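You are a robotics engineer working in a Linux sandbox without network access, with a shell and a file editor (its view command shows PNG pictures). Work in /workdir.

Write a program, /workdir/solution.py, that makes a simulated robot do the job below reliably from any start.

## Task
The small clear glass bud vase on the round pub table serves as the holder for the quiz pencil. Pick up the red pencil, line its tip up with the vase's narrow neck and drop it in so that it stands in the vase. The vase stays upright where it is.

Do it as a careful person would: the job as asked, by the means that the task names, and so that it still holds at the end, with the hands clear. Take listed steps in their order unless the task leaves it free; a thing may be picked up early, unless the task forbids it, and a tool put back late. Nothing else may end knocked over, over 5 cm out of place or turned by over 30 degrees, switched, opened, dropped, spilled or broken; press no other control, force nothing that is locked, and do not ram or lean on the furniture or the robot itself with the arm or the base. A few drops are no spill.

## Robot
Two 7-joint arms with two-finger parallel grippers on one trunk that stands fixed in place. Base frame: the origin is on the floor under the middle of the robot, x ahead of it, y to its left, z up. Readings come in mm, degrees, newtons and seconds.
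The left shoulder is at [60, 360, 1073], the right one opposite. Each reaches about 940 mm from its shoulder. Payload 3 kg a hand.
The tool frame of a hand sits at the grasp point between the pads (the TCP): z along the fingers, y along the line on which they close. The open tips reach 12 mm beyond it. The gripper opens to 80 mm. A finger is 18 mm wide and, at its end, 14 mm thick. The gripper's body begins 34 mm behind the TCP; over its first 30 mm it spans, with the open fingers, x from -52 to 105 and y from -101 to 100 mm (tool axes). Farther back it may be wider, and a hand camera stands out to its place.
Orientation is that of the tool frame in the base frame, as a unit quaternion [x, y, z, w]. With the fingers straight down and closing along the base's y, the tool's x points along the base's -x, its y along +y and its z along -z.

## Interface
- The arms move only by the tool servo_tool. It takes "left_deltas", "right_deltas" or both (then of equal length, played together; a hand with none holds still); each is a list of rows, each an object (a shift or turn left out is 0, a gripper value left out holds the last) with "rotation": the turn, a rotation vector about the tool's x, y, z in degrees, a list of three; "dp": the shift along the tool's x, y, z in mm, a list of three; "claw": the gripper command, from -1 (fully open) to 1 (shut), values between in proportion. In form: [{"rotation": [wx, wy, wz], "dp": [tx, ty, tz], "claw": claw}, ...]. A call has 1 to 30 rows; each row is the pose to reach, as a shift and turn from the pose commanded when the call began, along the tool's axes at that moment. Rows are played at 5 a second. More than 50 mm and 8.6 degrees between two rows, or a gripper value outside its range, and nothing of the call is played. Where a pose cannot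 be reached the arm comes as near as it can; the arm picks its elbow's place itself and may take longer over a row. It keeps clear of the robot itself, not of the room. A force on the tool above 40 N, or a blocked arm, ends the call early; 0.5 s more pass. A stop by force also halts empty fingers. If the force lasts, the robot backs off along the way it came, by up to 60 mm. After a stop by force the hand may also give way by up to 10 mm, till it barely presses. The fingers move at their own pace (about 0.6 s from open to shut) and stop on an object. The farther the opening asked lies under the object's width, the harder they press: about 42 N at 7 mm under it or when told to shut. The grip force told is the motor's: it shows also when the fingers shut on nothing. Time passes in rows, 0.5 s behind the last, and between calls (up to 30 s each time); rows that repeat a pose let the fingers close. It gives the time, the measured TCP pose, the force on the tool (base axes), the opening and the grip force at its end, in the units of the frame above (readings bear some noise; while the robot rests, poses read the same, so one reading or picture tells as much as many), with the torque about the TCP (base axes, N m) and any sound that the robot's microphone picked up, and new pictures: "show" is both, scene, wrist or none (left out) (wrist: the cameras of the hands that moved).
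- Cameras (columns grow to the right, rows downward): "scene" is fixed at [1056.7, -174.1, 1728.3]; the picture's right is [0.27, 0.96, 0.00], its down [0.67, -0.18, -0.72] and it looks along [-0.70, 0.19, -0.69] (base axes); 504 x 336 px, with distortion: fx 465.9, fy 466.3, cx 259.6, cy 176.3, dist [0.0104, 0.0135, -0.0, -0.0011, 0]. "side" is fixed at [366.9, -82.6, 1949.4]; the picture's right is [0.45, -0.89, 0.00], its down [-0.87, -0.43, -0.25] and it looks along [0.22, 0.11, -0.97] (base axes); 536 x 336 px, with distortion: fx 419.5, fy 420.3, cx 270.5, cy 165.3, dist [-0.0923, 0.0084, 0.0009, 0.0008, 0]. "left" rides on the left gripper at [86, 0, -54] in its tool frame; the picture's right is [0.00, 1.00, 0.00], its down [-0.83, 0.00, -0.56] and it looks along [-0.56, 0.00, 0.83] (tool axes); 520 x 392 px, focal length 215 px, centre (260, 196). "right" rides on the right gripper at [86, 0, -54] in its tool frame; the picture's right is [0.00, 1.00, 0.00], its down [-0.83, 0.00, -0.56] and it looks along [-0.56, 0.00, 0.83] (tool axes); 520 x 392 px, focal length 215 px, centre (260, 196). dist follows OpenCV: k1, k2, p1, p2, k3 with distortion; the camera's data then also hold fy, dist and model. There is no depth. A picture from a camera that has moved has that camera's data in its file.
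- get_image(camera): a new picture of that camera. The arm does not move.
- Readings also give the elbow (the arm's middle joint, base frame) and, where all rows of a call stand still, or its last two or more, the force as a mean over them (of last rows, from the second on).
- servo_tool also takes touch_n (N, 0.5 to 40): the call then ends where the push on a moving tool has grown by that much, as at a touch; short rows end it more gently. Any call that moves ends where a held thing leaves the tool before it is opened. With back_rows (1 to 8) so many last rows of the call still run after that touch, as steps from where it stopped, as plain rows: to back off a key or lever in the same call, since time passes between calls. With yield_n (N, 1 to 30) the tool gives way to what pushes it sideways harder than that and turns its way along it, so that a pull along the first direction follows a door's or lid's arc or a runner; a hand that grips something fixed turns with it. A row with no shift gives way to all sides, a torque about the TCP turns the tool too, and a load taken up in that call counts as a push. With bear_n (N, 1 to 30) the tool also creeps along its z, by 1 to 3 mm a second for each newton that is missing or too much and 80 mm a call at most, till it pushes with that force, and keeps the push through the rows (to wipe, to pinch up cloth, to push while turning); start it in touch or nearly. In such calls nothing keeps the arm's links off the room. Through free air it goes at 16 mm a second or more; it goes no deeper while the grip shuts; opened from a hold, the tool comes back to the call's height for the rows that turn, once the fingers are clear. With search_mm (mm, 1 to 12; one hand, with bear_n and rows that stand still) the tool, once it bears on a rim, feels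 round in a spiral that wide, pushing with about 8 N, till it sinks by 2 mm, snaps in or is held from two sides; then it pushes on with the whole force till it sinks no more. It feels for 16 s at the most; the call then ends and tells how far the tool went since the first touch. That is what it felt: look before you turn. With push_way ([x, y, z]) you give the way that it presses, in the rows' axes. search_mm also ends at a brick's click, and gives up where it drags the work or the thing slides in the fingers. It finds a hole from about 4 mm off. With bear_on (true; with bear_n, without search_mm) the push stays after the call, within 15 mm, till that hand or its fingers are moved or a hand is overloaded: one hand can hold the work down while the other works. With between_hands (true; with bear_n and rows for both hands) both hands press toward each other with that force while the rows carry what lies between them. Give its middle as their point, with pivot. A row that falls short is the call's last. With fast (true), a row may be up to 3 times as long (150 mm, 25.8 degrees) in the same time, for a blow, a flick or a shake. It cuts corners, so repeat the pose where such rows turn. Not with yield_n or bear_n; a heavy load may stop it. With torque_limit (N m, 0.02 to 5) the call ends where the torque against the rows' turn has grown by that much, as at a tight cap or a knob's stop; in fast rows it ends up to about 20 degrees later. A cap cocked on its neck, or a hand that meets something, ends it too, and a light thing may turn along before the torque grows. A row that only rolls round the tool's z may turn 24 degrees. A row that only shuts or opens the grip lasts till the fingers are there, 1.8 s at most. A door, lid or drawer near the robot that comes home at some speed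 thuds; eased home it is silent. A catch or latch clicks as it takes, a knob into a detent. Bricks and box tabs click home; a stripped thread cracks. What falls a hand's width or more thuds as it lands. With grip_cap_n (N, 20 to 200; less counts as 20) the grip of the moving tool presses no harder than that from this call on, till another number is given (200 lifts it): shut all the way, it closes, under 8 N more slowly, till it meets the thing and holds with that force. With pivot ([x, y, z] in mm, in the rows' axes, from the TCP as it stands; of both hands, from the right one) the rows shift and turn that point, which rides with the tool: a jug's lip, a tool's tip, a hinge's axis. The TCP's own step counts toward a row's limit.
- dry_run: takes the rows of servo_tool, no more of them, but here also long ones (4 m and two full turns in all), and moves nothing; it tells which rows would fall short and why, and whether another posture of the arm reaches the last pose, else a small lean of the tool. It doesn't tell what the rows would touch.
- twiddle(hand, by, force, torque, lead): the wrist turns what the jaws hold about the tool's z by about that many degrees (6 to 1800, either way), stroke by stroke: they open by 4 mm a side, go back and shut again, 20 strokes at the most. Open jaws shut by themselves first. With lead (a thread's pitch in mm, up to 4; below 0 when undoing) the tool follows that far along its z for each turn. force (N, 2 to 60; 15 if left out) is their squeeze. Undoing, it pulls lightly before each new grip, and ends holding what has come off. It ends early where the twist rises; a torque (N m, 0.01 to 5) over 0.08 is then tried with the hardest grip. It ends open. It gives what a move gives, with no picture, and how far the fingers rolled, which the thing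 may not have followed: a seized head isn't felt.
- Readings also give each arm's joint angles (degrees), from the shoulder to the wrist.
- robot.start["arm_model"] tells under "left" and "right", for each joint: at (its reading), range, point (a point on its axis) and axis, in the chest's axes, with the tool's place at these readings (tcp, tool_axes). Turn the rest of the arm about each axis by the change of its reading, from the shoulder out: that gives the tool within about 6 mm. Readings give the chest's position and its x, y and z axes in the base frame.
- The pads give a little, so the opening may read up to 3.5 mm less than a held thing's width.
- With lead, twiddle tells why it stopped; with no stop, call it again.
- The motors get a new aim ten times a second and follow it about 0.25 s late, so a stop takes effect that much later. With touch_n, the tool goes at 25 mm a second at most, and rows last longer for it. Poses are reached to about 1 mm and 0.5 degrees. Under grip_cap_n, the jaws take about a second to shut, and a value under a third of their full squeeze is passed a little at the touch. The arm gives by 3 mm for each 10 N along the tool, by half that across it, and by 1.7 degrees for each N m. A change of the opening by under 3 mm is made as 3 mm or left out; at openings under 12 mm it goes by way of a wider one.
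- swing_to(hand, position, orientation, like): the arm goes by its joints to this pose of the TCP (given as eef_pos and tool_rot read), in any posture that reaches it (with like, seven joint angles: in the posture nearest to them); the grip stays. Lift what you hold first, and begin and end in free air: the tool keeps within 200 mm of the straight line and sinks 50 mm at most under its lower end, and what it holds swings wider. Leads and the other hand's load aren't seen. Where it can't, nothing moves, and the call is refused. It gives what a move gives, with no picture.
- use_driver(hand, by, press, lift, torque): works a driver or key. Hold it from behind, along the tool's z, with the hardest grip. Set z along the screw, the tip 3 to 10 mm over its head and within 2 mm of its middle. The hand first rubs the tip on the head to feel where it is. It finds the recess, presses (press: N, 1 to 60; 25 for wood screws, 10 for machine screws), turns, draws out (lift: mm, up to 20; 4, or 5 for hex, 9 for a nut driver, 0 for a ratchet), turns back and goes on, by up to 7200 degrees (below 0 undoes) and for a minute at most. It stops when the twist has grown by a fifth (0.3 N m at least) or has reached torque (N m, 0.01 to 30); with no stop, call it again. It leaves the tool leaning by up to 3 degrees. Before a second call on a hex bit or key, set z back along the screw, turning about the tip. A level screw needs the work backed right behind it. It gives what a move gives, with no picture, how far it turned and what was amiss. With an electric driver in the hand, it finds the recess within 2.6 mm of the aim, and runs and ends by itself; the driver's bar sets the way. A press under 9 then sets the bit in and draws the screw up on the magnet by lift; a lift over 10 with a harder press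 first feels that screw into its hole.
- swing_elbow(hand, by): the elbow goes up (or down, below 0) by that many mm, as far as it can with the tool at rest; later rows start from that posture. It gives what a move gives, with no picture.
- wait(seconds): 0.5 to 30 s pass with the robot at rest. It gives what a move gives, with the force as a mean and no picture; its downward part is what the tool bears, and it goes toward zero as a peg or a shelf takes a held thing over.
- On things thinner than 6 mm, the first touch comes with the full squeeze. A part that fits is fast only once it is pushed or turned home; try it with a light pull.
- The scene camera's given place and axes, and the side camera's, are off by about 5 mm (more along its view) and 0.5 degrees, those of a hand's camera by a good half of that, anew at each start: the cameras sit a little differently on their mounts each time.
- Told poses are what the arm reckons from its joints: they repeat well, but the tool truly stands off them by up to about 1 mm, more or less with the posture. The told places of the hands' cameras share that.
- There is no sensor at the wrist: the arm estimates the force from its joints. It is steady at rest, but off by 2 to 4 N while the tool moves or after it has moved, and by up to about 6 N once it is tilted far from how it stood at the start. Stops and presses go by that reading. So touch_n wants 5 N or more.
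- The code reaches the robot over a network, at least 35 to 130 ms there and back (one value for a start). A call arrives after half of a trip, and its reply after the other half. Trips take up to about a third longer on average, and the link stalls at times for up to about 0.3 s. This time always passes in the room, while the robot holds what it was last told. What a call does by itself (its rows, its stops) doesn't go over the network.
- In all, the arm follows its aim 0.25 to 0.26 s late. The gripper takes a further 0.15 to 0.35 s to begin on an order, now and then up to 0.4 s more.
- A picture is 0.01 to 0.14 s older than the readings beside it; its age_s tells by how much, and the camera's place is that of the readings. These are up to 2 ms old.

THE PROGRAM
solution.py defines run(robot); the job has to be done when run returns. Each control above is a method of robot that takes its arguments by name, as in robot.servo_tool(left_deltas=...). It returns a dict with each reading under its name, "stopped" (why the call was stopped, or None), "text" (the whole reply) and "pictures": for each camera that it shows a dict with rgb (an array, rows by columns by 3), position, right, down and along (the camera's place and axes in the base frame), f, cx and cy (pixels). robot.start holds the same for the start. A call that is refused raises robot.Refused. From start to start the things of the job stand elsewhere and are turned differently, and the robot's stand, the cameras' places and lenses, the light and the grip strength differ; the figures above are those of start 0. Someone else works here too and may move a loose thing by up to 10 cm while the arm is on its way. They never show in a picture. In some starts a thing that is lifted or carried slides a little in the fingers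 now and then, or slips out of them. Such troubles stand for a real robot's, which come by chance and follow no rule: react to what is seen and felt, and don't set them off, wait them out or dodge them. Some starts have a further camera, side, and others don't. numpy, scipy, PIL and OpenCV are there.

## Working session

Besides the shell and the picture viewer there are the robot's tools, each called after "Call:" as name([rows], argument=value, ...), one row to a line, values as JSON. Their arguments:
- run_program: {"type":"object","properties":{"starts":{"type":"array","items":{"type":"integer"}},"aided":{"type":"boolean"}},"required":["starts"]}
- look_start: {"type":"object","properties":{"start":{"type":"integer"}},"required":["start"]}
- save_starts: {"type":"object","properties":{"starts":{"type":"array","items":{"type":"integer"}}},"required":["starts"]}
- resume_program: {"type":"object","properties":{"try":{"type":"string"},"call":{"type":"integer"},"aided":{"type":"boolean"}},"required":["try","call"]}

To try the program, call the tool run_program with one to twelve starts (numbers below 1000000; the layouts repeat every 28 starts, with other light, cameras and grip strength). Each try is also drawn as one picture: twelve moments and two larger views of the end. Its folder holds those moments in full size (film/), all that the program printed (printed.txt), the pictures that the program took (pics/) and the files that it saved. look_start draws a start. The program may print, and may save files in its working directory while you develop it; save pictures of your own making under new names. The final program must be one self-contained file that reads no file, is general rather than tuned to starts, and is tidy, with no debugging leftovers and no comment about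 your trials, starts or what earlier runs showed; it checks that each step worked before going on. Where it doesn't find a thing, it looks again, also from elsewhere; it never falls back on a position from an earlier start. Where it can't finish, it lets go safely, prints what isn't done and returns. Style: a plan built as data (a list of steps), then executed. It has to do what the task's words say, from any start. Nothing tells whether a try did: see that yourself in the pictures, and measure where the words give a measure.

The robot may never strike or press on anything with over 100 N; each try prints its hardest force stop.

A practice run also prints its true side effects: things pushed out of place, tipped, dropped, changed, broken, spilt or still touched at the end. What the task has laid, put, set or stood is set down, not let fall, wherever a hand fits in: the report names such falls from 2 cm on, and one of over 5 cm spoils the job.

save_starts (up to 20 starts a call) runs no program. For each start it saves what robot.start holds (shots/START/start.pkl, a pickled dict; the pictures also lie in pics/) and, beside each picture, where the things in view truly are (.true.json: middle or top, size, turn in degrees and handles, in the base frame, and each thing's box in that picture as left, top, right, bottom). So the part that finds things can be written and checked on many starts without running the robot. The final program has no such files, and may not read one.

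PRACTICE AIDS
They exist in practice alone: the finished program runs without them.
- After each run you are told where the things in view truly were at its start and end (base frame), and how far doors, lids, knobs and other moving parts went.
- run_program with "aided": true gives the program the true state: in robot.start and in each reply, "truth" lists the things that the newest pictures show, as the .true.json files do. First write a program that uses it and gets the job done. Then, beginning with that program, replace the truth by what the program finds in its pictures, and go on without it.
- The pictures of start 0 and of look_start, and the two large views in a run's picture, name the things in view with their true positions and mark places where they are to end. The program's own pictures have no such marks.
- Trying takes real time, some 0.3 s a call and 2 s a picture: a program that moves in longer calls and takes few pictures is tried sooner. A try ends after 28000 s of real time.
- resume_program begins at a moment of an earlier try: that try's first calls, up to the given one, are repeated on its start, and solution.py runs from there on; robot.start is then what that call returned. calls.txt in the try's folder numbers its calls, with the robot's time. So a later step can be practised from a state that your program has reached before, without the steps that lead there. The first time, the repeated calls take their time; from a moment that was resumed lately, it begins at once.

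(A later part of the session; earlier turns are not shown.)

```bash
cd /workdir; cat dev/p_head.py dev/p_arm.py
```

```text
"""Stand the red pencil, tip down, in the glass bud vase.

One hand takes the pencil by its eraser end, turns it upright and lowers it through
the neck. The other hand's camera watches tip and lip from two sides, so the errors
of the camera's mount cancel out of the offset between them.
Lengths are in mm and angles in degrees, in the robot's base frame.
"""
import itertools
from collections import Counter, namedtuple

import cv2
import numpy as np
from scipy.spatial.transform import Rotation

UP = np.array([0.0, 0.0, 1.0])
HANDS = ("left", "right")
OTHER = {"left": "right", "right": "left"}
SIDE = {"left": 1.0, "right": -1.0}

# The pencil, in mm from its middle toward its tip.
ERASER_END, RED_FROM, RED_TO, TIP_END = -86.0, -64.0, 74.0, 86.0
PENCIL_RADIUS = 3.8

# The vase: (height, outer radius) of its wall, its lip and its inner floor.
VASE_WALL = np.array([(2, 22.5), (10, 27), (20, 30.5), (30, 31.8), (40, 31), (50, 27.5), (60, 21.5),
                      (70, 14), (80, 9.3), (90, 8.3), (120, 8.3), (130, 8.8), (140, 10.3), (150, 12)])
LIP_HEIGHT, LIP_RADIUS, VASE_FLOOR = 149.0, 11.0, 12.0
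STANDING_HEIGHT = VASE_FLOOR + TIP_END - ERASER_END

# The hand, in its tool frame: its camera, and balls (x, y, z, radius) that cover it.
CAMERA_PLACE = np.array([86.0, 0.0, -54.0])
CAMERA_AXES = np.array([[0, 1, 0], [-0.8275, 0, -0.5615], [-0.5615, 0, 0.8275]])
HAND_BALLS = np.array([(0, y, -62, 31) for y in (-76, -38, 0, 38, 76)]
                      + [(-36, 0, -54, 25), (86, 0, -54, 26), (50, 0, -70, 20), (0, -60, -125, 45),
                         (0, 60, -125, 45), (0, 0, -130, 52), (0, 0, -180, 56), (0, 0, -225, 56)], float)
FINGER_REACH, FINGER_HALF_WIDTH = 12.5, 9.0
FULL_OPENING, PICK_OPENING = 80.0, 30.0

GRIP_AT = -62.0         # where the fingers take the pencil for the vase
APPROACH = 30.0         # height of the look before the fingers go down to the table
HOVER = 26.0            # height of the tip over the lip while it is lined up
LAST_DROP = 6.0         # what is left for the pencil to fall when the fingers open
GRID_STEP = 3.0
LIP_MATCH = 0.09        # how clearly the vase's outline has to show in a close picture
ATTEMPTS = 14

LOOSE, HELD, RELEASED, STANDING = "loose", "held", "released", "standing"  # what the pencil is

Pencil = namedtuple("Pencil", "middle toward_tip")
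Pose = namedtuple("Pose", "position axes")
Grip = namedtuple("Grip", "at camera_side lean")
Visit = namedtuple("Visit", "hand grip held poses joints")  # a way between the table and the free air above
Step = namedtuple("Step", "name action stages")


class Setback(Exception):
    """A step did not work out; the job is taken up again from a fresh look."""


# ---------------------------------------------------------------- geometry

def unit(v):
    v = np.asarray(v, float)
    return v / np.linalg.norm(v, axis=-1, keepdims=True)


def level(azimuth):
    a = np.radians(azimuth)
    return np.stack([np.cos(a), np.sin(a), np.zeros_like(a)], -1)


def turn(axis, degrees):
    return Rotation.from_rotvec(unit(axis) * degrees, degrees=True).as_matrix()


def angle(a, b):
    return np.degrees(np.arccos(np.clip(np.sum(unit(a) * unit(b), -1), -1, 1)))


def point_on(pencil, along):
    return pencil.middle + np.multiply.outer(along, pencil.toward_tip)


def slid(pencil, by):
    return Pencil(point_on(pencil, by), pencil.toward_tip)


def off_axis(point, pencil):
    return np.linalg.norm(np.cross(point - pencil.middle, pencil.toward_tip))


def gripped_at(held):
    """Where along a held pencil the middle of the fingertips is."""
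    return (np.array([0, 0, FINGER_REACH - PENCIL_RADIUS]) - held.middle) @ held.toward_tip


def meet(origins, directions, weights=None):
    """The point nearest to all rays, and the widest miss."""
    across = np.array([np.eye(3) - np.outer(d, d) for d in unit(directions)])
    pulls = np.einsum("nij,nj->ni", across, origins)
    point = np.linalg.lstsq(np.average(across, 0, weights), np.average(pulls, 0, weights), rcond=None)[0]
    return point, np.linalg.norm(across @ point - pulls, axis=1).max()


def blend(start, end, share):
    """The pose that lies this share of the way from one pose to another; also for arrays of poses."""
    twist = Rotation.from_matrix(end.axes @ np.swapaxes(start.axes, -1, -2)).as_rotvec()
    return Pose(start.position + share * (end.position - start.position),
                Rotation.from_rotvec(share * twist).as_matrix() @ start.axes)


def raised(pose, height):
    return Pose(pose.position + UP * height, pose.axes)


def in_hand(pose, pencil):
    return Pencil((pencil.middle - pose.position) @ pose.axes, pencil.toward_tip @ pose.axes)


def in_room(pose, held):
    return Pencil(pose.position + pose.axes @ held.middle, pose.axes @ held.toward_tip)


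def held_by(grip):
    """Where a pencil lies in the hand when the fingertips take it off the table with this grip."""
    sine, cosine = np.sin(np.radians(grip.lean)), np.cos(np.radians(grip.lean))
    toward_tip = np.array([grip.camera_side * cosine, 0, sine])
    down = np.array([-grip.camera_side * sine, 0, cosine])
    depth = FINGER_REACH * cosine + FINGER_HALF_WIDTH * abs(sine) - PENCIL_RADIUS
    return Pencil(down * depth + toward_tip * (FINGER_REACH * sine - grip.at), toward_tip)


def holding(held, pencil, jaws):
    """The tool's poses that put a held pencil at a place, with the jaws closing along these directions."""
    def triad(toward_tip, jaws):
        normal = unit(np.cross(toward_tip, jaws))
        return np.stack(np.broadcast_arrays(toward_tip, np.cross(normal, toward_tip), normal), -1)

    axes = triad(pencil.toward_tip, jaws) @ triad(held.toward_tip, np.array([0.0, 1.0, 0.0])).T
    return Pose(pencil.middle - axes @ held.middle, axes)


def from_above(held, pencil):
    """The tool's pose that has a held pencil lying level at a place."""
    return holding(held, pencil, np.cross(pencil.toward_tip, UP) * np.sign(held.toward_tip[0]))


def deepest_tip(held):
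    """How far below the lip the tip can go before it nears the vase's floor, or the fingers the lip."""
    corners = np.array(list(itertools.product((-FINGER_HALF_WIDTH, FINGER_HALF_WIDTH), [0], (-10, FINGER_REACH))))
    free_length = ((point_on(held, TIP_END) - corners) @ held.toward_tip).min()
    return min(LIP_HEIGHT - VASE_FLOOR - LAST_DROP, free_length - 8)


# ---------------------------------------------------------------- pictures

class View:
    """A picture, its camera, and the maps that the finders read from it."""

    def __init__(self, picture, on_hand):
        self.rgb = picture["rgb"].astype(np.float32)
        self.eye = np.array(picture["position"], float)
        self.axes = np.array([picture["right"], picture["down"], picture["along"]], float)
        self.focal = np.array([picture["f"], picture.get("fy", picture["f"])])
        self.centre = np.array([picture["cx"], picture["cy"]])
        self.dist = np.array(picture.get("dist", np.zeros(5)), float)
        self.on_hand = on_hand
        self.slack = 5.0 if on_hand else 10.0
        r, g, b = cv2.GaussianBlur(self.rgb, (0, 0), 0.7).transpose(2, 0, 1)
        self.red = (r - g - 0.7 * np.maximum(g - b, 0)) / (r + 15)
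        self.yellow = (g - b) / (g + 15)

    def project(self, points):
        local = (points - self.eye) @ self.axes.T
        depth = np.maximum(local[..., 2], 1e-3)
        x, y = np.clip(local[..., 0] / depth, -1.5, 1.5), np.clip(local[..., 1] / depth, -1.5, 1.5)
        k1, k2, p1, p2, k3 = self.dist
        r2 = x * x + y * y
        gain = 1 + r2 * (k1 + r2 * (k2 + r2 * k3))
        bent = np.stack([x * gain + 2 * p1 * x * y + p2 * (r2 + 2 * x * x),
                         y * gain + 2 * p2 * x * y + p1 * (r2 + 2 * y * y)], -1)
        return self.centre + self.focal * bent

    def ray(self, pixel):
        flat = ((pixel - self.centre) / self.focal).reshape(1, 1, 2)
        return unit(np.append(cv2.undistortPoints(flat, np.eye(3), self.dist), 1) @ self.axes)

    def shows(self, points):
        """Whether the points lie in the picture, clear of the gripper's body."""
        size = np.array(self.rgb.shape[1::-1]) * (1, 0.85 if self.on_hand else 1)
        at = self.project(points)
        return np.all((at > 4) & (at < size - 4), -1)

    def sample(self, image, points):
        """The image's values at points of the room; 0 outside the picture."""
        at = self.project(points).astype(np.float32)
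        values = cv2.remap(image, at.reshape(-1, at.shape[-2], 2), None, cv2.INTER_LINEAR)
        return values.reshape(at.shape[:-1] + image.shape[2:])


# ---------------------------------------------------------------- the arms

class Arm:
    """Kinematics of one arm, for arrays of postures."""

    def __init__(self, model, chest, chest_axes):
        self.start = np.array(model["at"], float)
        self.low, self.high = np.array(model["range"], float).T + ((7,), (-7,))
        self.low[3] = 34  # short of the stretched elbow
        self.points = chest + np.array(model["point"]) @ chest_axes
        self.axes = unit(np.array(model["axis"]) @ chest_axes)
        self.tool = Pose(chest + np.array(model["tcp"]) @ chest_axes,
                         Rotation.from_matrix((np.array(model["tool_axes"]) @ chest_axes).T).as_matrix())

    def chain(self, joints):
        """The joints' places and axes, and the tool's pose."""
        turned, shift = np.tile(np.eye(3), (len(joints), 1, 1)), np.zeros((len(joints), 3))
        points, axes = [], []
        for point, axis, by in zip(self.points, self.axes, np.radians(joints - self.start).T):
            points.append(turned @ point + shift)
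            axes.append(turned @ axis)
            turned = turned @ Rotation.from_rotvec(by[:, None] * axis).as_matrix()
            shift = points[-1] - turned @ point
        tool = Pose(turned @ self.tool.position + shift, turned @ self.tool.axes)
        return np.stack(points, 1), np.stack(axes, 1), tool

    def solve(self, goal, seeds, rounds=50):
        """Postures near the seeds that reach the goals, and which of them do."""
        joints = np.array(np.broadcast_to(seeds, (len(goal.position), 7)), float)
        for left in range(rounds, 0, -1):
            points, axes, tool = self.chain(joints)
            error = np.hstack([(goal.position - tool.position) / 300,
                               Rotation.from_matrix(goal.axes @ tool.axes.transpose(0, 2, 1)).as_rotvec()])
            motion = np.concatenate([np.cross(axes, tool.position[:, None] - points) / 300, axes], 2)
            inverse = motion @ np.linalg.inv(motion.transpose(0, 2, 1) @ motion + 2e-3 * np.eye(6))
            ease = np.radians(self.start - joints) * (0.1, 0, 0.1, 0, 0, 0, 0) * (left > 15)
            step = ease + np.einsum("nij,nj->ni", inverse, error - np.einsum("nji,nj->ni", motion, ease))
            step *= np.minimum(1, 0.4 / (np.abs(step).max(1, keepdims=True) + 1e-9))
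            joints = np.clip(joints + np.degrees(step), self.low, self.high)
        return joints, np.linalg.norm(error, axis=1) < 0.003

    def follow(self, poses, rolls=(-110, 0, 110)):
        """Postures along ways of poses, tried from several rolls of the wrist.

        Gives which way each result belongs to, and its postures (way, pose, joint).
        """
        count = len(poses[0].position)
        ways = np.tile(np.arange(count), len(rolls))
        joints = np.repeat([[*self.start[:6], roll - 20] for roll in rolls], count, 0)
        trail = np.zeros((len(ways), 0, 7))
        for k, pose in enumerate(poses):
            solved, good = self.solve(Pose(pose.position[ways], pose.axes[ways]), joints, 14 if k else 50)
            if k:
                good &= np.abs(solved - joints).max(1) < 35
            ways, joints = ways[good], solved[good]
            trail = np.concatenate([trail[good], joints[:, None]], 1)
            if not len(ways):
                return ways, np.zeros((0, len(poses), 7))
        return ways, trail

    def strain(self, joints):
        """Grows as postures near the joints' limits."""
        return np.sum((2 * (joints - self.low) / (self.high - self.low) - 1) ** 6, -1)

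    def balls(self, joints, opening, held=None):
        """Balls (x, y, z, radius) that cover the arm: its links, then the hand."""
        points, axes, tool = self.chain(joints)
        shoulder, elbow, wrist = points[:, 1], points[:, 3], points[:, 5]
        links = ([(shoulder + share * (elbow - shoulder), 75) for share in (0.3, 0.65, 1)]
                 + [(elbow + share * (wrist - elbow), 70) for share in (0.2, 0.4, 0.6, 0.8, 1)]
                 + [(wrist + axes[:, 5] * aside, 58) for aside in (-65, 65)])
        links = np.stack([np.insert(centres, 3, radius, 1) for centres, radius in links], 1)
        return np.concatenate([links, hand_balls(tool, opening, held)], 1)


FOREARM_ON, BODY = slice(4, None), slice(4, 10 + len(HAND_BALLS))  # BODY leaves out fingers and pencil


def hand_balls(pose, opening, held=None):
    """Balls that cover the gripper's body, its fingers and what they hold; also for arrays of poses."""
    local = [*HAND_BALLS] + [(0, side * (opening / 2 + out), z, radius)
                             for side in (-1, 1) for out, z, radius in ((7, 2, 12), (14, -20, 16))]
    if held is not None:
        local += [(*point, 8) for point in point_on(held, np.linspace(ERASER_END, TIP_END, 10))]
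    local = np.array(local)
    centres = pose.position[..., None, :] + local[:, :3] @ np.swapaxes(pose.axes, -1, -2)
    return np.concatenate([centres, np.broadcast_to(local[:, 3:], centres.shape[:-1] + (1,))], -1)


def gap(balls, others):
    """For each posture's balls, the least distance to a set of other balls."""
    return np.min([(np.linalg.norm(balls[..., :3] - other[:3], axis=-1) - balls[..., 3]).min(-1) - other[3]
                   for other in others.reshape(-1, 4)], 0)


def lowest(balls):
    return (balls[..., 2] - balls[..., 3]).min(1)


class Rig:
    """The robot: its readings, its pictures and its moves."""

    def __init__(self, robot):
        self.robot, self.now = robot, robot.start
        chest, chest_axes = np.array(self.now["chest position"]), np.array(self.now["chest axes"])
        self.arms = {hand: Arm(self.now["arm_model"][hand], chest, chest_axes) for hand in HANDS}
        self.fixed_cameras = [name for name in self.now["pictures"] if name not in HANDS]
        self.held = dict.fromkeys(HANDS)
        self.free_height = min(self.pose(hand).position[2] for hand in HANDS) - 40
        self.rest = {hand: self.rest_posture(hand) for hand in HANDS}
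        self.random = np.random.default_rng(0)

    def rest_posture(self, hand):
        arm = self.arms[hand]
        place = arm.points[0] + (350, 0, 310)
        return arm.solve(Pose(place[None], np.diag([-1.0, 1.0, -1.0])[None]), arm.start)[0][0]

    def pose(self, hand):
        return Pose(np.array(self.now[hand + "_eef_pos"], float),
                    Rotation.from_quat(self.now[hand + "_tool_rot"]).as_matrix())

    def joints(self, hand):
        return np.array(self.now[hand + "_joint angles"], float)

    def opening(self, hand):
        return self.now[hand + "_width"]

    def balls(self, hand, joints=None):
        joints = self.joints(hand) if joints is None else joints
        return self.arms[hand].balls(joints.reshape(-1, 7), self.opening(hand), self.held[hand])

    def look(self, camera):
        return View(self.robot.get_image(camera=camera)["pictures"][camera], camera in HANDS)

    def servo(self, hand, rows, **options):
        self.now = self.robot.servo_tool(**{hand + "_deltas": rows}, **options)

    def grip(self, hand, opening):
        self.servo(hand, [{"claw": 1 - 2 * opening / FULL_OPENING}] * 3)

    def play(self, hand, poses, **options):
        """Lead the tool through these poses, one a row."""
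        here = self.pose(hand)
        self.servo(hand, [{"dp": ((pose.position - here.position) @ here.axes).tolist(),
                           "rotation": Rotation.from_matrix(here.axes.T @ pose.axes).as_rotvec(degrees=True).tolist()}
                          for pose in poses], **options)

    def check_arrival(self, hand, goal, tolerance):
        if np.linalg.norm(self.pose(hand).position - goal.position) > tolerance:
            raise Setback(f"the {hand} hand did not reach its goal ({self.now['stopped']})")

    def glide(self, hand, goal, step=25.0, touch=None):
        """Go straight to a pose, in rows of this length. Tells whether a touch ended the move."""
        here = self.pose(hand)
        twist = Rotation.from_matrix(here.axes.T @ goal.axes).magnitude()
        count = max(np.linalg.norm(goal.position - here.position) / step, np.degrees(twist) / 4)
        shares = np.linspace(0, 1, int(np.clip(np.ceil(count), 2, 30)) + 1)[1:]
        self.play(hand, [blend(here, goal, share) for share in shares], **({"touch_n": touch} if touch else {}))
        if touch and self.now["stopped"]:
            return True
        self.check_arrival(hand, goal, 6)
        return False

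    def swing_room(self, hand, joints):
        """The room to spare in these postures: above all that stands on the table, and off the other arm."""
        balls = self.balls(hand, joints)
        return np.stack([lowest(balls[:, FOREARM_ON]) - self.free_height, gap(balls, self.balls(OTHER[hand])) - 35], 1)

    def stray(self, hand, ways):
        """How far a held pencil leaves the track between the ends of each way, which is known to be over the table."""
        if self.held[hand] is None:
            return np.zeros(len(ways))
        places = in_room(self.arms[hand].chain(ways.reshape(-1, 7))[2], self.held[hand]).middle
        places = places[:, :2].reshape(len(ways), -1, 1, 2)
        track = np.linspace(places[0, 0, 0], places[0, -1, 0], 12)
        return np.maximum(np.linalg.norm(places - track, axis=3).min(2).max(1) - 40, 0)

    def route(self, hand, goal):
        """Postures to pass on a clear way to a goal, or None."""
        arm, start = self.arms[hand], self.joints(hand)
        room = self.swing_room(hand, np.array([start, goal]))
        if room[1].min() < -20:
            return None
        needed = np.minimum(room.min(0), 0) - 3
        spread = self.random.uniform(3, 45, (2000, 1))
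        vias = start + self.random.uniform(0, 1, spread.shape) * (goal - start)
        vias += self.random.uniform(0, np.minimum(spread / 30, 1)) * (self.rest[hand] - vias)
        vias = np.clip(vias + self.random.normal(0, spread, vias.shape), arm.low, arm.high)
        vias[0] = (start + goal) / 2
        ways = np.concatenate([np.linspace(start, vias, 12, axis=1), np.linspace(vias, goal, 12, axis=1)], 1)
        cost = np.linalg.norm(np.diff(ways, axis=1), axis=2).sum(1) + 2 * self.stray(hand, ways)
        for batch in np.split(np.argsort(cost), [1, *range(50, len(ways), 150)]):
            clear = (self.swing_room(hand, ways[batch]) > needed).reshape(len(batch), -1).all(1)
            if clear.any():
                best = batch[np.argmax(clear)]
                return [vias[best], goal] if best else [goal]
        return None

    def swing(self, hand, goal):
        """Go to a posture by the joints, in short legs that keep to the planned way."""
        route = self.route(hand, goal) if np.abs(goal - self.joints(hand)).max() > 1 else []
        if route is None:
            raise Setback(f"there is no clear way for the {hand} arm")
        for target in route:
            start = self.joints(hand)
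            legs = int(np.ceil((np.abs(target - start).max() - 1) / 60))
            for k in range(1, legs + 1):
                self.swing_leg(hand, start + (target - start) * k / legs)

    def swing_leg(self, hand, joints):
        """One leg of a swing; where the robot declines to swing, the tool is led along the same way."""
        tools = self.arms[hand].chain(np.linspace(self.joints(hand), joints, 21)[1:])[2]
        way = [Pose(*pose) for pose in zip(*tools)]
        try:
            self.now = self.robot.swing_to(hand=hand, position=way[-1].position.tolist(), like=joints.tolist(),
                                           orientation=Rotation.from_matrix(way[-1].axes).as_quat().tolist())
        except self.robot.Refused:
            self.play(hand, way)
        self.check_arrival(hand, way[-1], 12)

    def park(self, hand):
        self.swing(hand, self.rest[hand])

    def viewpoints(self, hand, target, others, distances=(190, 230, 280, 340)):
        """Postures from which the hand's camera sees a point, clear of these balls: azimuths, joints, costs."""
        azimuth, pitch, distance, roll = np.array(list(itertools.product(
            np.arange(-120, 121, 10.0), (38, 50), distances, (0, 90, 180, 270)))).T
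        sight = level(azimuth) * np.cos(np.radians(pitch))[:, None] - UP * np.sin(np.radians(pitch))[:, None]
        right = Rotation.from_rotvec(sight * roll[:, None], degrees=True).apply(level(azimuth + 90))
        axes = np.stack([right, np.cross(sight, right), sight], 2) @ CAMERA_AXES
        eyes = target - sight * distance[:, None]
        arm = self.arms[hand]
        ways, trail = arm.follow([Pose(eyes - axes @ CAMERA_PLACE, axes)], rolls=(-60, 60))
        joints = trail[:, 0]
        balls = arm.balls(joints, FULL_OPENING)
        good = (gap(balls, others) > 45) & (lowest(balls[:, FOREARM_ON]) > self.free_height + 5)
        shares = np.linspace(0, 0.8, 9)[:, None]
        sight_lines = eyes[ways, None] + shares * (target - eyes[ways])[:, None]
        good &= gap(np.dstack([sight_lines, np.zeros(sight_lines.shape[:2])]), others) > 12
        cost = (arm.strain(joints) + distance[ways] / 60 + np.abs(joints - self.rest[hand]).max(1) / 100
                - np.minimum(gap(balls, others), 90) / 50)
        return azimuth[ways][good], joints[good], cost[good]

    def stereo_postures(self, hand, target, others):
        """Two postures that show a point from well different sides, or None."""
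        azimuth, joints, cost = self.viewpoints(hand, target, others)
        sine = np.abs(np.sin(np.radians(azimuth[:, None] - azimuth)))
        travel = np.abs(joints[:, None] - joints).max(2)
        total = np.where(sine > 0.55, cost[:, None] + cost + 6 / np.maximum(sine, 0.1) + travel / 60, np.inf)
        if not np.isfinite(total).any():
            return None
        return joints[list(np.unravel_index(np.argmin(total), total.shape))]

    def look_from(self, hand, postures):
        """The hand's pictures from these postures, the nearest first."""
        views = []
        for joints in sorted(postures, key=lambda joints: np.abs(joints - self.joints(hand)).max()):
            self.swing(hand, joints)
            views.append(self.look(hand))
        return views
```

```bash
cd /workdir; cat dev/p_job.py
```

```text
# ---------------------------------------------------------------- the job

class Job:
    """What is known of the table, and the steps that do the job."""

    def __init__(self, robot):
        self.rig = Rig(robot)
        self.views = [View(picture, name in HANDS) for name, picture in robot.start["pictures"].items()]
        self.stage = LOOSE
        self.table = self.lip = self.pencil = None
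        self.table_touched = False
        self.hand = None            # the hand that last went for the pencil
        self.pick = None            # the visit by which the pencil is to be taken for the vase
        self.watch = None           # the other hand's two postures for lining up
        self.way_up = []            # the poses that lead the hand back into free air, while it is down
        self.misses = Counter()     # how often each hand's grip has failed to get the pencil
        self.setbacks_in_grip = 0

    # ------------------------------------------------------------ looking

    def free_hands(self):
        return [OTHER[self.hand]] if self.stage == HELD else list(HANDS)

    def look_afresh(self):
        """Forget the old pictures, and take wide ones with the free hands out of the way."""
        self.park(self.free_hands())
        self.views = [self.rig.look(camera) for camera in self.rig.fixed_cameras + self.free_hands()]

    def look_around(self, round_):
        """Add wide pictures of another part of the table."""
        rig = self.rig
        ahead, aside = ((720, 60), (520, 120), (850, 0), (680, 280))[round_ % 4]
        self.park(self.free_hands())
        for hand in self.free_hands():
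            target = np.array([ahead, SIDE[hand] * aside, rig.free_height - 170])
            _, joints, cost = rig.viewpoints(hand, target, rig.balls(OTHER[hand]), distances=(420, 500))
            if len(joints):
                self.views += rig.look_from(hand, [joints[np.argmin(cost)]])
                rig.park(hand)

    def look_closely(self, point):
        """Two close pictures of a point from different sides, or None."""
        for hand in sorted(self.free_hands(), key=lambda hand: -SIDE[hand] * point[1]):
            if OTHER[hand] in self.free_hands():
                self.rig.park(OTHER[hand])
            postures = self.rig.stereo_postures(hand, point, self.rig.balls(OTHER[hand]))
            if postures is not None:
                self.views += self.rig.look_from(hand, postures)
                return self.views[-2:]
        return None

    def lip_guesses(self):
        """Where the vase's lip may be: where it last was, then the places that the outline in all pictures favours."""
        if self.lip is not None:
            yield self.lip
        x, y = np.meshgrid(np.arange(340, 1050, GRID_STEP), np.arange(-450, 450, GRID_STEP))
        grid = np.dstack([x, y, np.full_like(x, self.table)])
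        evidence, counted = np.zeros(x.shape), 0
        for round_ in range(8):
            evidence += sum(vase_evidence(view, grid) for view in self.views[counted:])
            counted = len(self.views)
            guess = grid.reshape(-1, 3)[np.argmax(evidence)] + UP * LIP_HEIGHT
            yield guess
            evidence[np.hypot(x - guess[0], y - guess[1]) < 9] = -np.inf
            if round_ % 2:
                self.look_around(round_ // 2)

    def search_pencil(self):
        for round_ in range(5):
            if round_:
                self.look_around(round_ - 1)
            pencil = find_pencil(self.views, self.table)
            if pencil is not None:
                return pencil
        raise Setback("no pencil was seen on the table")

    def keep_above(self, height):
        """Have the arms swing clear of what stands this high on the table."""
        self.rig.free_height = self.table + height + 12

    def vase_balls(self):
        heights = np.arange(15, 150, 15.0)
        return np.array([(*self.lip[:2], self.table + z, np.interp(z, *VASE_WALL.T) + 3) for z in heights])

    # ------------------------------------------------------------ planning

    def visits(self, hand, pencils, holds):
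        """Ways down to lying pencils with the fingers round them, each with its cost."""
        rig, arm = self.rig, self.rig.arms[hand]
        options, bottoms, tops = [], [], []
        for pencil, (grip, held) in itertools.product(pencils, holds):
            bottom = from_above(held, pencil)
            inward = unit((arm.points[0] - bottom.position) * (1, 1, 0))
            for back, aside in ((-110, 0), (-55, 0), (0, 0), (60, 0), (110, 0), (160, 0), (110, -40), (110, 40)):
                options.append((grip, held, back))
                bottoms.append(bottom)
                top = bottom.position + back * turn(UP, aside) @ inward
                tops.append(np.append(top[:2], self.table + LIP_HEIGHT + 42))
        if not options:
            return []
        bottom = Pose(np.array([b.position for b in bottoms]), np.array([b.axes for b in bottoms]))
        near, top = raised(bottom, APPROACH), Pose(np.array(tops), bottom.axes)
        poses = [bottom] + [blend(near, top, share) for share in np.linspace(0, 1, 6)]
        parked = rig.balls(OTHER[hand], rig.rest[OTHER[hand]])
        found = []
        for way, trail in zip(*arm.follow(poses)):
            grip, held, back = options[way]
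            balls = arm.balls(trail, PICK_OPENING, held)
            room = gap(balls, self.vase_balls()).min()
            if (room > 10 and gap(balls[-3:], parked).min() > 25 and lowest(balls[:, BODY]).min() > self.table + 18
                    and lowest(balls[-1:, FOREARM_ON])[0] > rig.free_height):
                near_edge = max(560 - top.position[way, 0], 0)
                cost = (arm.strain(trail).max() + abs(back) / 200 + near_edge / 100 + 40 / min(room, 80)
                        + 2 * abs(held.toward_tip[2]) + 2 * max(self.misses[hand, grip] - 1, 0))
                found.append((cost, Visit(hand, grip, held, [Pose(p.position[way], p.axes[way]) for p in poses], trail)))
        return found

    def picks(self, pencil, places):
        """Ways to take a lying pencil at one of these places along it, the easiest first."""
        grips = itertools.starmap(Grip, itertools.product(places, (1, -1), (0, 12, -12, 22, -22)))
        holds = [(grip, held_by(grip)) for grip in grips]
        found = [option for hand in HANDS for option in self.visits(hand, [pencil], holds)]
        return [visit for _, visit in sorted(found, key=lambda option: option[0] + abs(option[1].grip.at) / 100)]

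    def put_downs(self, hand, held):
        """Ways to lay a held pencil on a bare spot before the robot, well clear of the vase; the best first."""
        along = np.linspace(ERASER_END, TIP_END, 9)
        found = []
        for x, y, heading in itertools.product((620, 680), (-120, -40, 40, 120), (-50, 0, 50)):
            spot = Pencil(np.array([x, y, self.table + PENCIL_RADIUS]), level(heading))
            if np.linalg.norm((point_on(spot, along) - self.lip)[:, :2], axis=1).min() > 140:
                extra = np.linalg.norm(spot.middle - self.pencil.middle) / 200 + 10 * clutter(self.views, spot)
                found += [(cost + extra, visit) for cost, visit in self.visits(hand, [spot], [(None, held)])]
        return [visit for _, visit in sorted(found, key=lambda option: option[0])]

    def insertion(self, hand, held):
        """The posture over the vase for a pencil held so, and the other hand's two lookouts; or None."""
        rig, arm = self.rig, self.rig.arms[hand]
        jaws = level(np.arange(0, 360, 10.0))
        heights = [HOVER + 30, *np.linspace(HOVER, -deepest_tip(held), 5)]
        poses = [holding(held, Pencil(self.lip + UP * (TIP_END + height), -UP), jaws) for height in heights]
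        ways, trails = arm.follow(poses)
        if not len(ways) or deepest_tip(held) < LIP_HEIGHT - VASE_FLOOR - 30:
            return None
        cost = (arm.strain(trails).max(1) + SIDE[hand] * poses[0].axes[ways, 1, 2]
                + np.abs(trails[:, 0] - rig.rest[hand]).max(1) / 150)
        parked = rig.balls(OTHER[hand], rig.rest[OTHER[hand]])
        clear = []
        for trail in trails[np.argsort(cost)]:
            balls = arm.balls(trail, FULL_OPENING)
            if (gap(balls[:, BODY], self.vase_balls()).min() > 10 and lowest(balls[:, BODY]).min() > self.table + 25
                    and gap(balls[0], parked) > 25):
                clear.append((trail[0], balls[:4]))
        for posture, balls in clear[:12:2]:
            watch = rig.stereo_postures(OTHER[hand], self.lip + UP * 20, balls)
            if watch is not None:
                return posture, watch
        return None

    def pick_for_vase(self, pencil):
        """The easiest way to take the pencil so that it can go into the vase, or None."""
        refuted = set()
        for visit in self.picks(pencil, [GRIP_AT]):
            if (visit.hand, visit.grip) not in refuted and self.insertion(visit.hand, visit.held):
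                return visit
            refuted.add((visit.hand, visit.grip))
        return None

    # ------------------------------------------------------------ handling

    def park(self, hands):
        """Put these hands to rest; the one nearer to its rest makes room first."""
        rig = self.rig
        for hand in sorted(hands, key=lambda hand: rig.route(hand, rig.rest[hand]) is None):
            rig.park(hand)

    def holds_pencil(self):
        return 3 < self.rig.opening(self.hand) < 11

    def check_grip(self):
        if not self.holds_pencil():
            raise Setback("the pencil is not in the fingers")

    def release(self, opening):
        self.rig.grip(self.hand, opening)
        self.rig.held[self.hand] = None

    def check_vase(self, visit):
        """Have the other hand make sure that the vase has not been moved."""
        rig, other = self.rig, OTHER[visit.hand]
        _, joints, cost = rig.viewpoints(other, self.lip, rig.arms[visit.hand].balls(visit.joints[::2], PICK_OPENING))
        lookouts = joints[np.argsort(cost)][:12:5]
        if len(lookouts) and not any(shows_vase(*rig.look_from(other, [posture]), self.lip) for posture in lookouts):
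            raise Setback("the vase is not seen where it stood")

    def go_over(self, visit):
        self.rig.park(OTHER[visit.hand])
        self.rig.swing(visit.hand, visit.joints[-1])

    def go_down(self, visit):
        self.way_up = [visit.poses[1], visit.poses[-1]]
        self.rig.glide(self.hand, visit.poses[1])

    def go_up(self):
        """Straight up to the first pose's height, then on into free air."""
        rig = self.rig
        if self.way_up:
            here = rig.pose(self.hand)
            below = self.way_up[0].position[2] - here.position[2]
            if below > 3:
                rig.glide(self.hand, raised(here, below), step=8)
        for pose in self.way_up[1:]:
            rig.glide(self.hand, pose, step=16)
        self.way_up = []

    def touch_table(self, pose):
        """Lower the fingers to the table; gives how far above the pose they met it, or None if they did not."""
        rig = self.rig
        for _ in range(4):
            before = rig.pose(self.hand).position[2]
            if not rig.glide(self.hand, raised(pose, -8), step=3, touch=6):
                return None
            height = rig.pose(self.hand).position[2]
            if height - pose.position[2] < 1.5 or before - height < 0.8:
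                break
        return height - pose.position[2]

    def aim_at_pencil(self, visit):
        """The tool's pose round the pencil, by a new picture from just above it."""
        expected = Pencil(np.append(self.pencil.middle[:2], self.table + PENCIL_RADIUS), self.pencil.toward_tip)
        pencil = recheck_pencil(self.rig.look(self.hand), expected)
        if pencil is None:
            raise Setback("the pencil is not seen where it lay")
        self.pencil = pencil
        pose = from_above(visit.held, pencil)
        if gap(hand_balls(pose, PICK_OPENING), self.vase_balls()) < 4:
            raise Setback("the pencil lies too near the vase for this grip")
        return pose

    def straddle(self, visit):
        """Set the open fingers down on both sides of the pencil; gives its place in the hand."""
        rig = self.rig
        goal = self.aim_at_pencil(visit)
        for _ in range(3):
            rig.glide(self.hand, raised(goal, 12), step=5, touch=12)
            above = self.touch_table(goal)  # None where the pencil's end juts over the table's edge
            if above is not None and above > (4 if self.table_touched else 9):
                raise Setback("the fingers were stopped above the table")
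            if above is not None and not self.table_touched:
                self.table += above
                self.keep_above(LIP_HEIGHT)
            goal, pose = self.aim_at_pencil(visit), rig.pose(self.hand)
            offset = goal.position - pose.position
            if np.linalg.norm(offset[:2]) < 5:
                return Pencil(visit.held.middle + offset @ pose.axes * (1, 0, 1), visit.held.toward_tip)
        raise Setback("the fingers could not be set round the pencil")

    def take(self, visit):
        rig, self.hand = self.rig, visit.hand
        rig.grip(self.hand, PICK_OPENING)
        self.go_over(visit)
        self.check_vase(visit)
        self.misses[visit.hand, visit.grip] += 1
        self.go_down(visit)
        held = self.straddle(visit)
        rig.grip(self.hand, 0)
        self.check_grip()
        self.misses.clear()
        self.stage, self.table_touched, self.setbacks_in_grip = HELD, True, 0
        rig.held[self.hand] = held
        self.go_up()
        self.check_grip()

    def lay(self, visit):
        """From the top of a visit, lay the held pencil on the table."""
        self.go_down(visit)
        self.check_grip()
        if self.touch_table(visit.poses[0]) is None:
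            raise Setback("there is no table under the pencil")
        self.pencil = in_room(visit.poses[0], visit.held)
        self.release(PICK_OPENING)
        self.stage = LOOSE
        self.go_up()

    def upright_at(self, height):
        """The tool's pose that has the held pencil on the vase's axis, its tip this far over the lip."""
        held = self.rig.held[self.hand]
        upright = Pencil(self.lip + UP * (TIP_END + max(height, -deepest_tip(held))), -UP)
        return holding(held, upright, self.rig.pose(self.hand).axes[:, 1])

    def feel_down(self, height):
        """Lower the tip inside the neck; where it catches, lift it a little and try beside that place."""
        rig, middle = self.rig, self.lip
        for nudge in (np.zeros(3), *1.6 * level(np.array([0, 180, 60, 240, 120, 300]))):
            self.lip = middle + nudge
            tip = point_on(in_room(rig.pose(self.hand), rig.held[self.hand]), TIP_END)
            rig.glide(self.hand, self.upright_at(tip[2] - middle[2]))
            caught = rig.glide(self.hand, self.upright_at(height), step=1.5, touch=8)
            self.check_grip()
            if not caught:
                return
            rig.glide(self.hand, raised(rig.pose(self.hand), 5))
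        raise Setback("the tip keeps catching in the neck")

    def sight_pencil(self, views):
        """Bring the held pencil's place up to date; gives how far its axis misses the lip's middle, and its tilt."""
        self.check_grip()
        pose = self.rig.pose(self.hand)
        pencil = find_held(views, pose, self.rig.held[self.hand], self.lip)
        if pencil is None:
            raise Setback("the pencil is not seen in the fingers")
        self.rig.held[self.hand] = in_hand(pose, pencil)
        return off_axis(self.lip, pencil), angle(pencil.toward_tip, -UP)

    # ------------------------------------------------------------ the steps

    def gauge_table(self):
        if self.table is None:
            self.table = self.search_pencil().middle[2] - PENCIL_RADIUS
            self.keep_above(LIP_HEIGHT)

    def find_vase(self):
        for guess in self.lip_guesses():
            views = self.look_closely(guess)
            if views is None:
                continue
            lip = find_lip(views, guess, 14)
            if self.stage == LOOSE and find_standing(views, guess if lip is None else lip):
                self.stage = STANDING
                return
            if lip is not None:
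                self.lip = lip
                if not self.table_touched:
                    self.table = lip[2] - LIP_HEIGHT
                return
        raise Setback("no vase was seen on the table")

    def find_lying_pencil(self):
        self.pencil = self.search_pencil()
        self.keep_above(LIP_HEIGHT)

    def bring_into_reach(self):
        self.pick = self.pick_for_vase(self.pencil)
        if self.pick is not None:
            return
        for pick in self.picks(self.pencil, (-62, -30, 0, 30, 60))[:16]:
            for place in self.put_downs(pick.hand, pick.held)[:4]:
                self.pick = self.pick_for_vase(in_room(place.poses[0], pick.held))
                if self.pick is not None:
                    self.take(pick)
                    self.go_over(place)
                    self.check_vase(place)
                    self.lay(place)
                    return
        raise Setback("no hand can take the pencil where it lies")

    def pick_up(self):
        self.take(self.pick)

    def carry(self):
        rig = self.rig
        plan = self.insertion(self.hand, rig.held[self.hand])
        if plan is None:
            raise Setback("it cannot go into the vase as it is held")
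        posture, self.watch = plan
        rig.park(OTHER[self.hand])
        rig.swing(self.hand, posture)
        self.check_grip()
        rig.grip(OTHER[self.hand], FULL_OPENING)

    def line_up(self):
        corrected = False
        for _ in range(8):
            views = self.rig.look_from(OTHER[self.hand], self.watch)
            lip = find_lip(views, self.lip, 14)
            if lip is None:
                raise Setback("the vase is not seen where it stood")
            self.lip = lip
            miss, tilt = self.sight_pencil(views)
            if corrected and miss < 1.5 and tilt < 1.2:
                return
            corrected = tilt < 5
            if corrected:
                self.rig.glide(self.hand, self.upright_at(HOVER), step=4)
            else:
                self.carry()
        raise Setback("the tip does not stay over the neck")

    def enter_neck(self):
        rig = self.rig
        self.way_up = [raised(rig.pose(self.hand), 20)]
        if any(rig.glide(self.hand, self.upright_at(height), step=3, touch=9) for height in (8, -12)):
            raise Setback("a force stopped the tip at the lip")
        miss, tilt = self.sight_pencil(rig.look_from(OTHER[self.hand], self.watch))
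        if miss > 4 or tilt > 4:
            raise Setback("the tip is not seen inside the lip")

    def lower(self):
        for height in (-55, -100):
            self.feel_down(height)
        self.rig.glide(self.hand, self.upright_at(-LIP_HEIGHT), step=2, touch=8)  # a touch now is the vase's floor
        self.check_grip()

    def let_go(self):
        self.release(50)
        self.stage = RELEASED
        self.keep_above(STANDING_HEIGHT)
        self.go_up()

    def check_result(self):
        views = self.look_closely(self.lip)
        if views is None or not find_standing(views, self.lip):
            raise Setback("the pencil is not seen standing in the vase")
        self.stage = STANDING

    def clear_hands(self):
        self.park(HANDS)

    def get_clear(self):
        if self.stage == RELEASED or self.stage == HELD and not self.holds_pencil():
            self.stage = LOOSE
            self.keep_above(STANDING_HEIGHT)
        if self.stage != HELD and self.hand is not None and self.rig.opening(self.hand) < PICK_OPENING - 5:
            self.release(PICK_OPENING)
        self.go_up()

    def drop_bad_grip(self):
        self.setbacks_in_grip += 1
        if self.setbacks_in_grip >= 3:
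            self.lay_back()

    def lay_back(self):
        places = self.put_downs(self.hand, self.rig.held[self.hand])
        if not places:
            raise Setback("there is no place to lay it")
        self.go_over(places[0])
        self.lay(places[0])


ANY = (LOOSE, HELD, RELEASED, STANDING)
PLAN = [
    Step("gauge the table's height", Job.gauge_table, (LOOSE,)),
    Step("find the vase", Job.find_vase, (LOOSE, HELD)),
    Step("find the pencil", Job.find_lying_pencil, (LOOSE,)),
    Step("lay the pencil where its eraser end can be taken", Job.bring_into_reach, (LOOSE,)),
    Step("pick up the pencil", Job.pick_up, (LOOSE,)),
    Step("carry the pencil upright over the vase", Job.carry, (HELD,)),
    Step("line the tip up with the neck", Job.line_up, (HELD,)),
    Step("put the tip inside the lip", Job.enter_neck, (HELD,)),
    Step("lower the pencil into the vase", Job.lower, (HELD,)),
    Step("drop the pencil in", Job.let_go, (HELD,)),
    Step("check the result", Job.check_result, (RELEASED,)),
    Step("take the hands away", Job.clear_hands, (STANDING,)),
]
RECOVER = [
    Step("get clear of table and vase", Job.get_clear, ANY),
    Step("lay the pencil down for a new grip", Job.drop_bad_grip, (HELD,)),
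    Step("look at the table anew", Job.look_afresh, (LOOSE, HELD)),
]
GIVE_UP = [
    Step("get clear of table and vase", Job.get_clear, ANY),
    Step("lay the pencil back on the table", Job.lay_back, (HELD,)),
    Step("take the hands away", Job.clear_hands, ANY),
]


def execute(job, steps):
    """Do the steps that apply to the pencil's stage; gives what could not be done, or None."""
    for step in steps:
        if job.stage in step.stages:
            try:
                step.action(job)
            except (Setback, job.rig.robot.Refused) as trouble:
                print(f"Could not {step.name}: {trouble}")
                return step.name
    return None


def run(robot):
    job = Job(robot)
    for attempt in range(ATTEMPTS):
        undone = execute(job, RECOVER + PLAN if attempt else PLAN)
        if undone is None:
            print("Done: the pencil stands in the vase.")
            return
    for _ in range(3):
        if execute(job, GIVE_UP) is None:
            break
    print(f"Not done: could not {undone}.")
```

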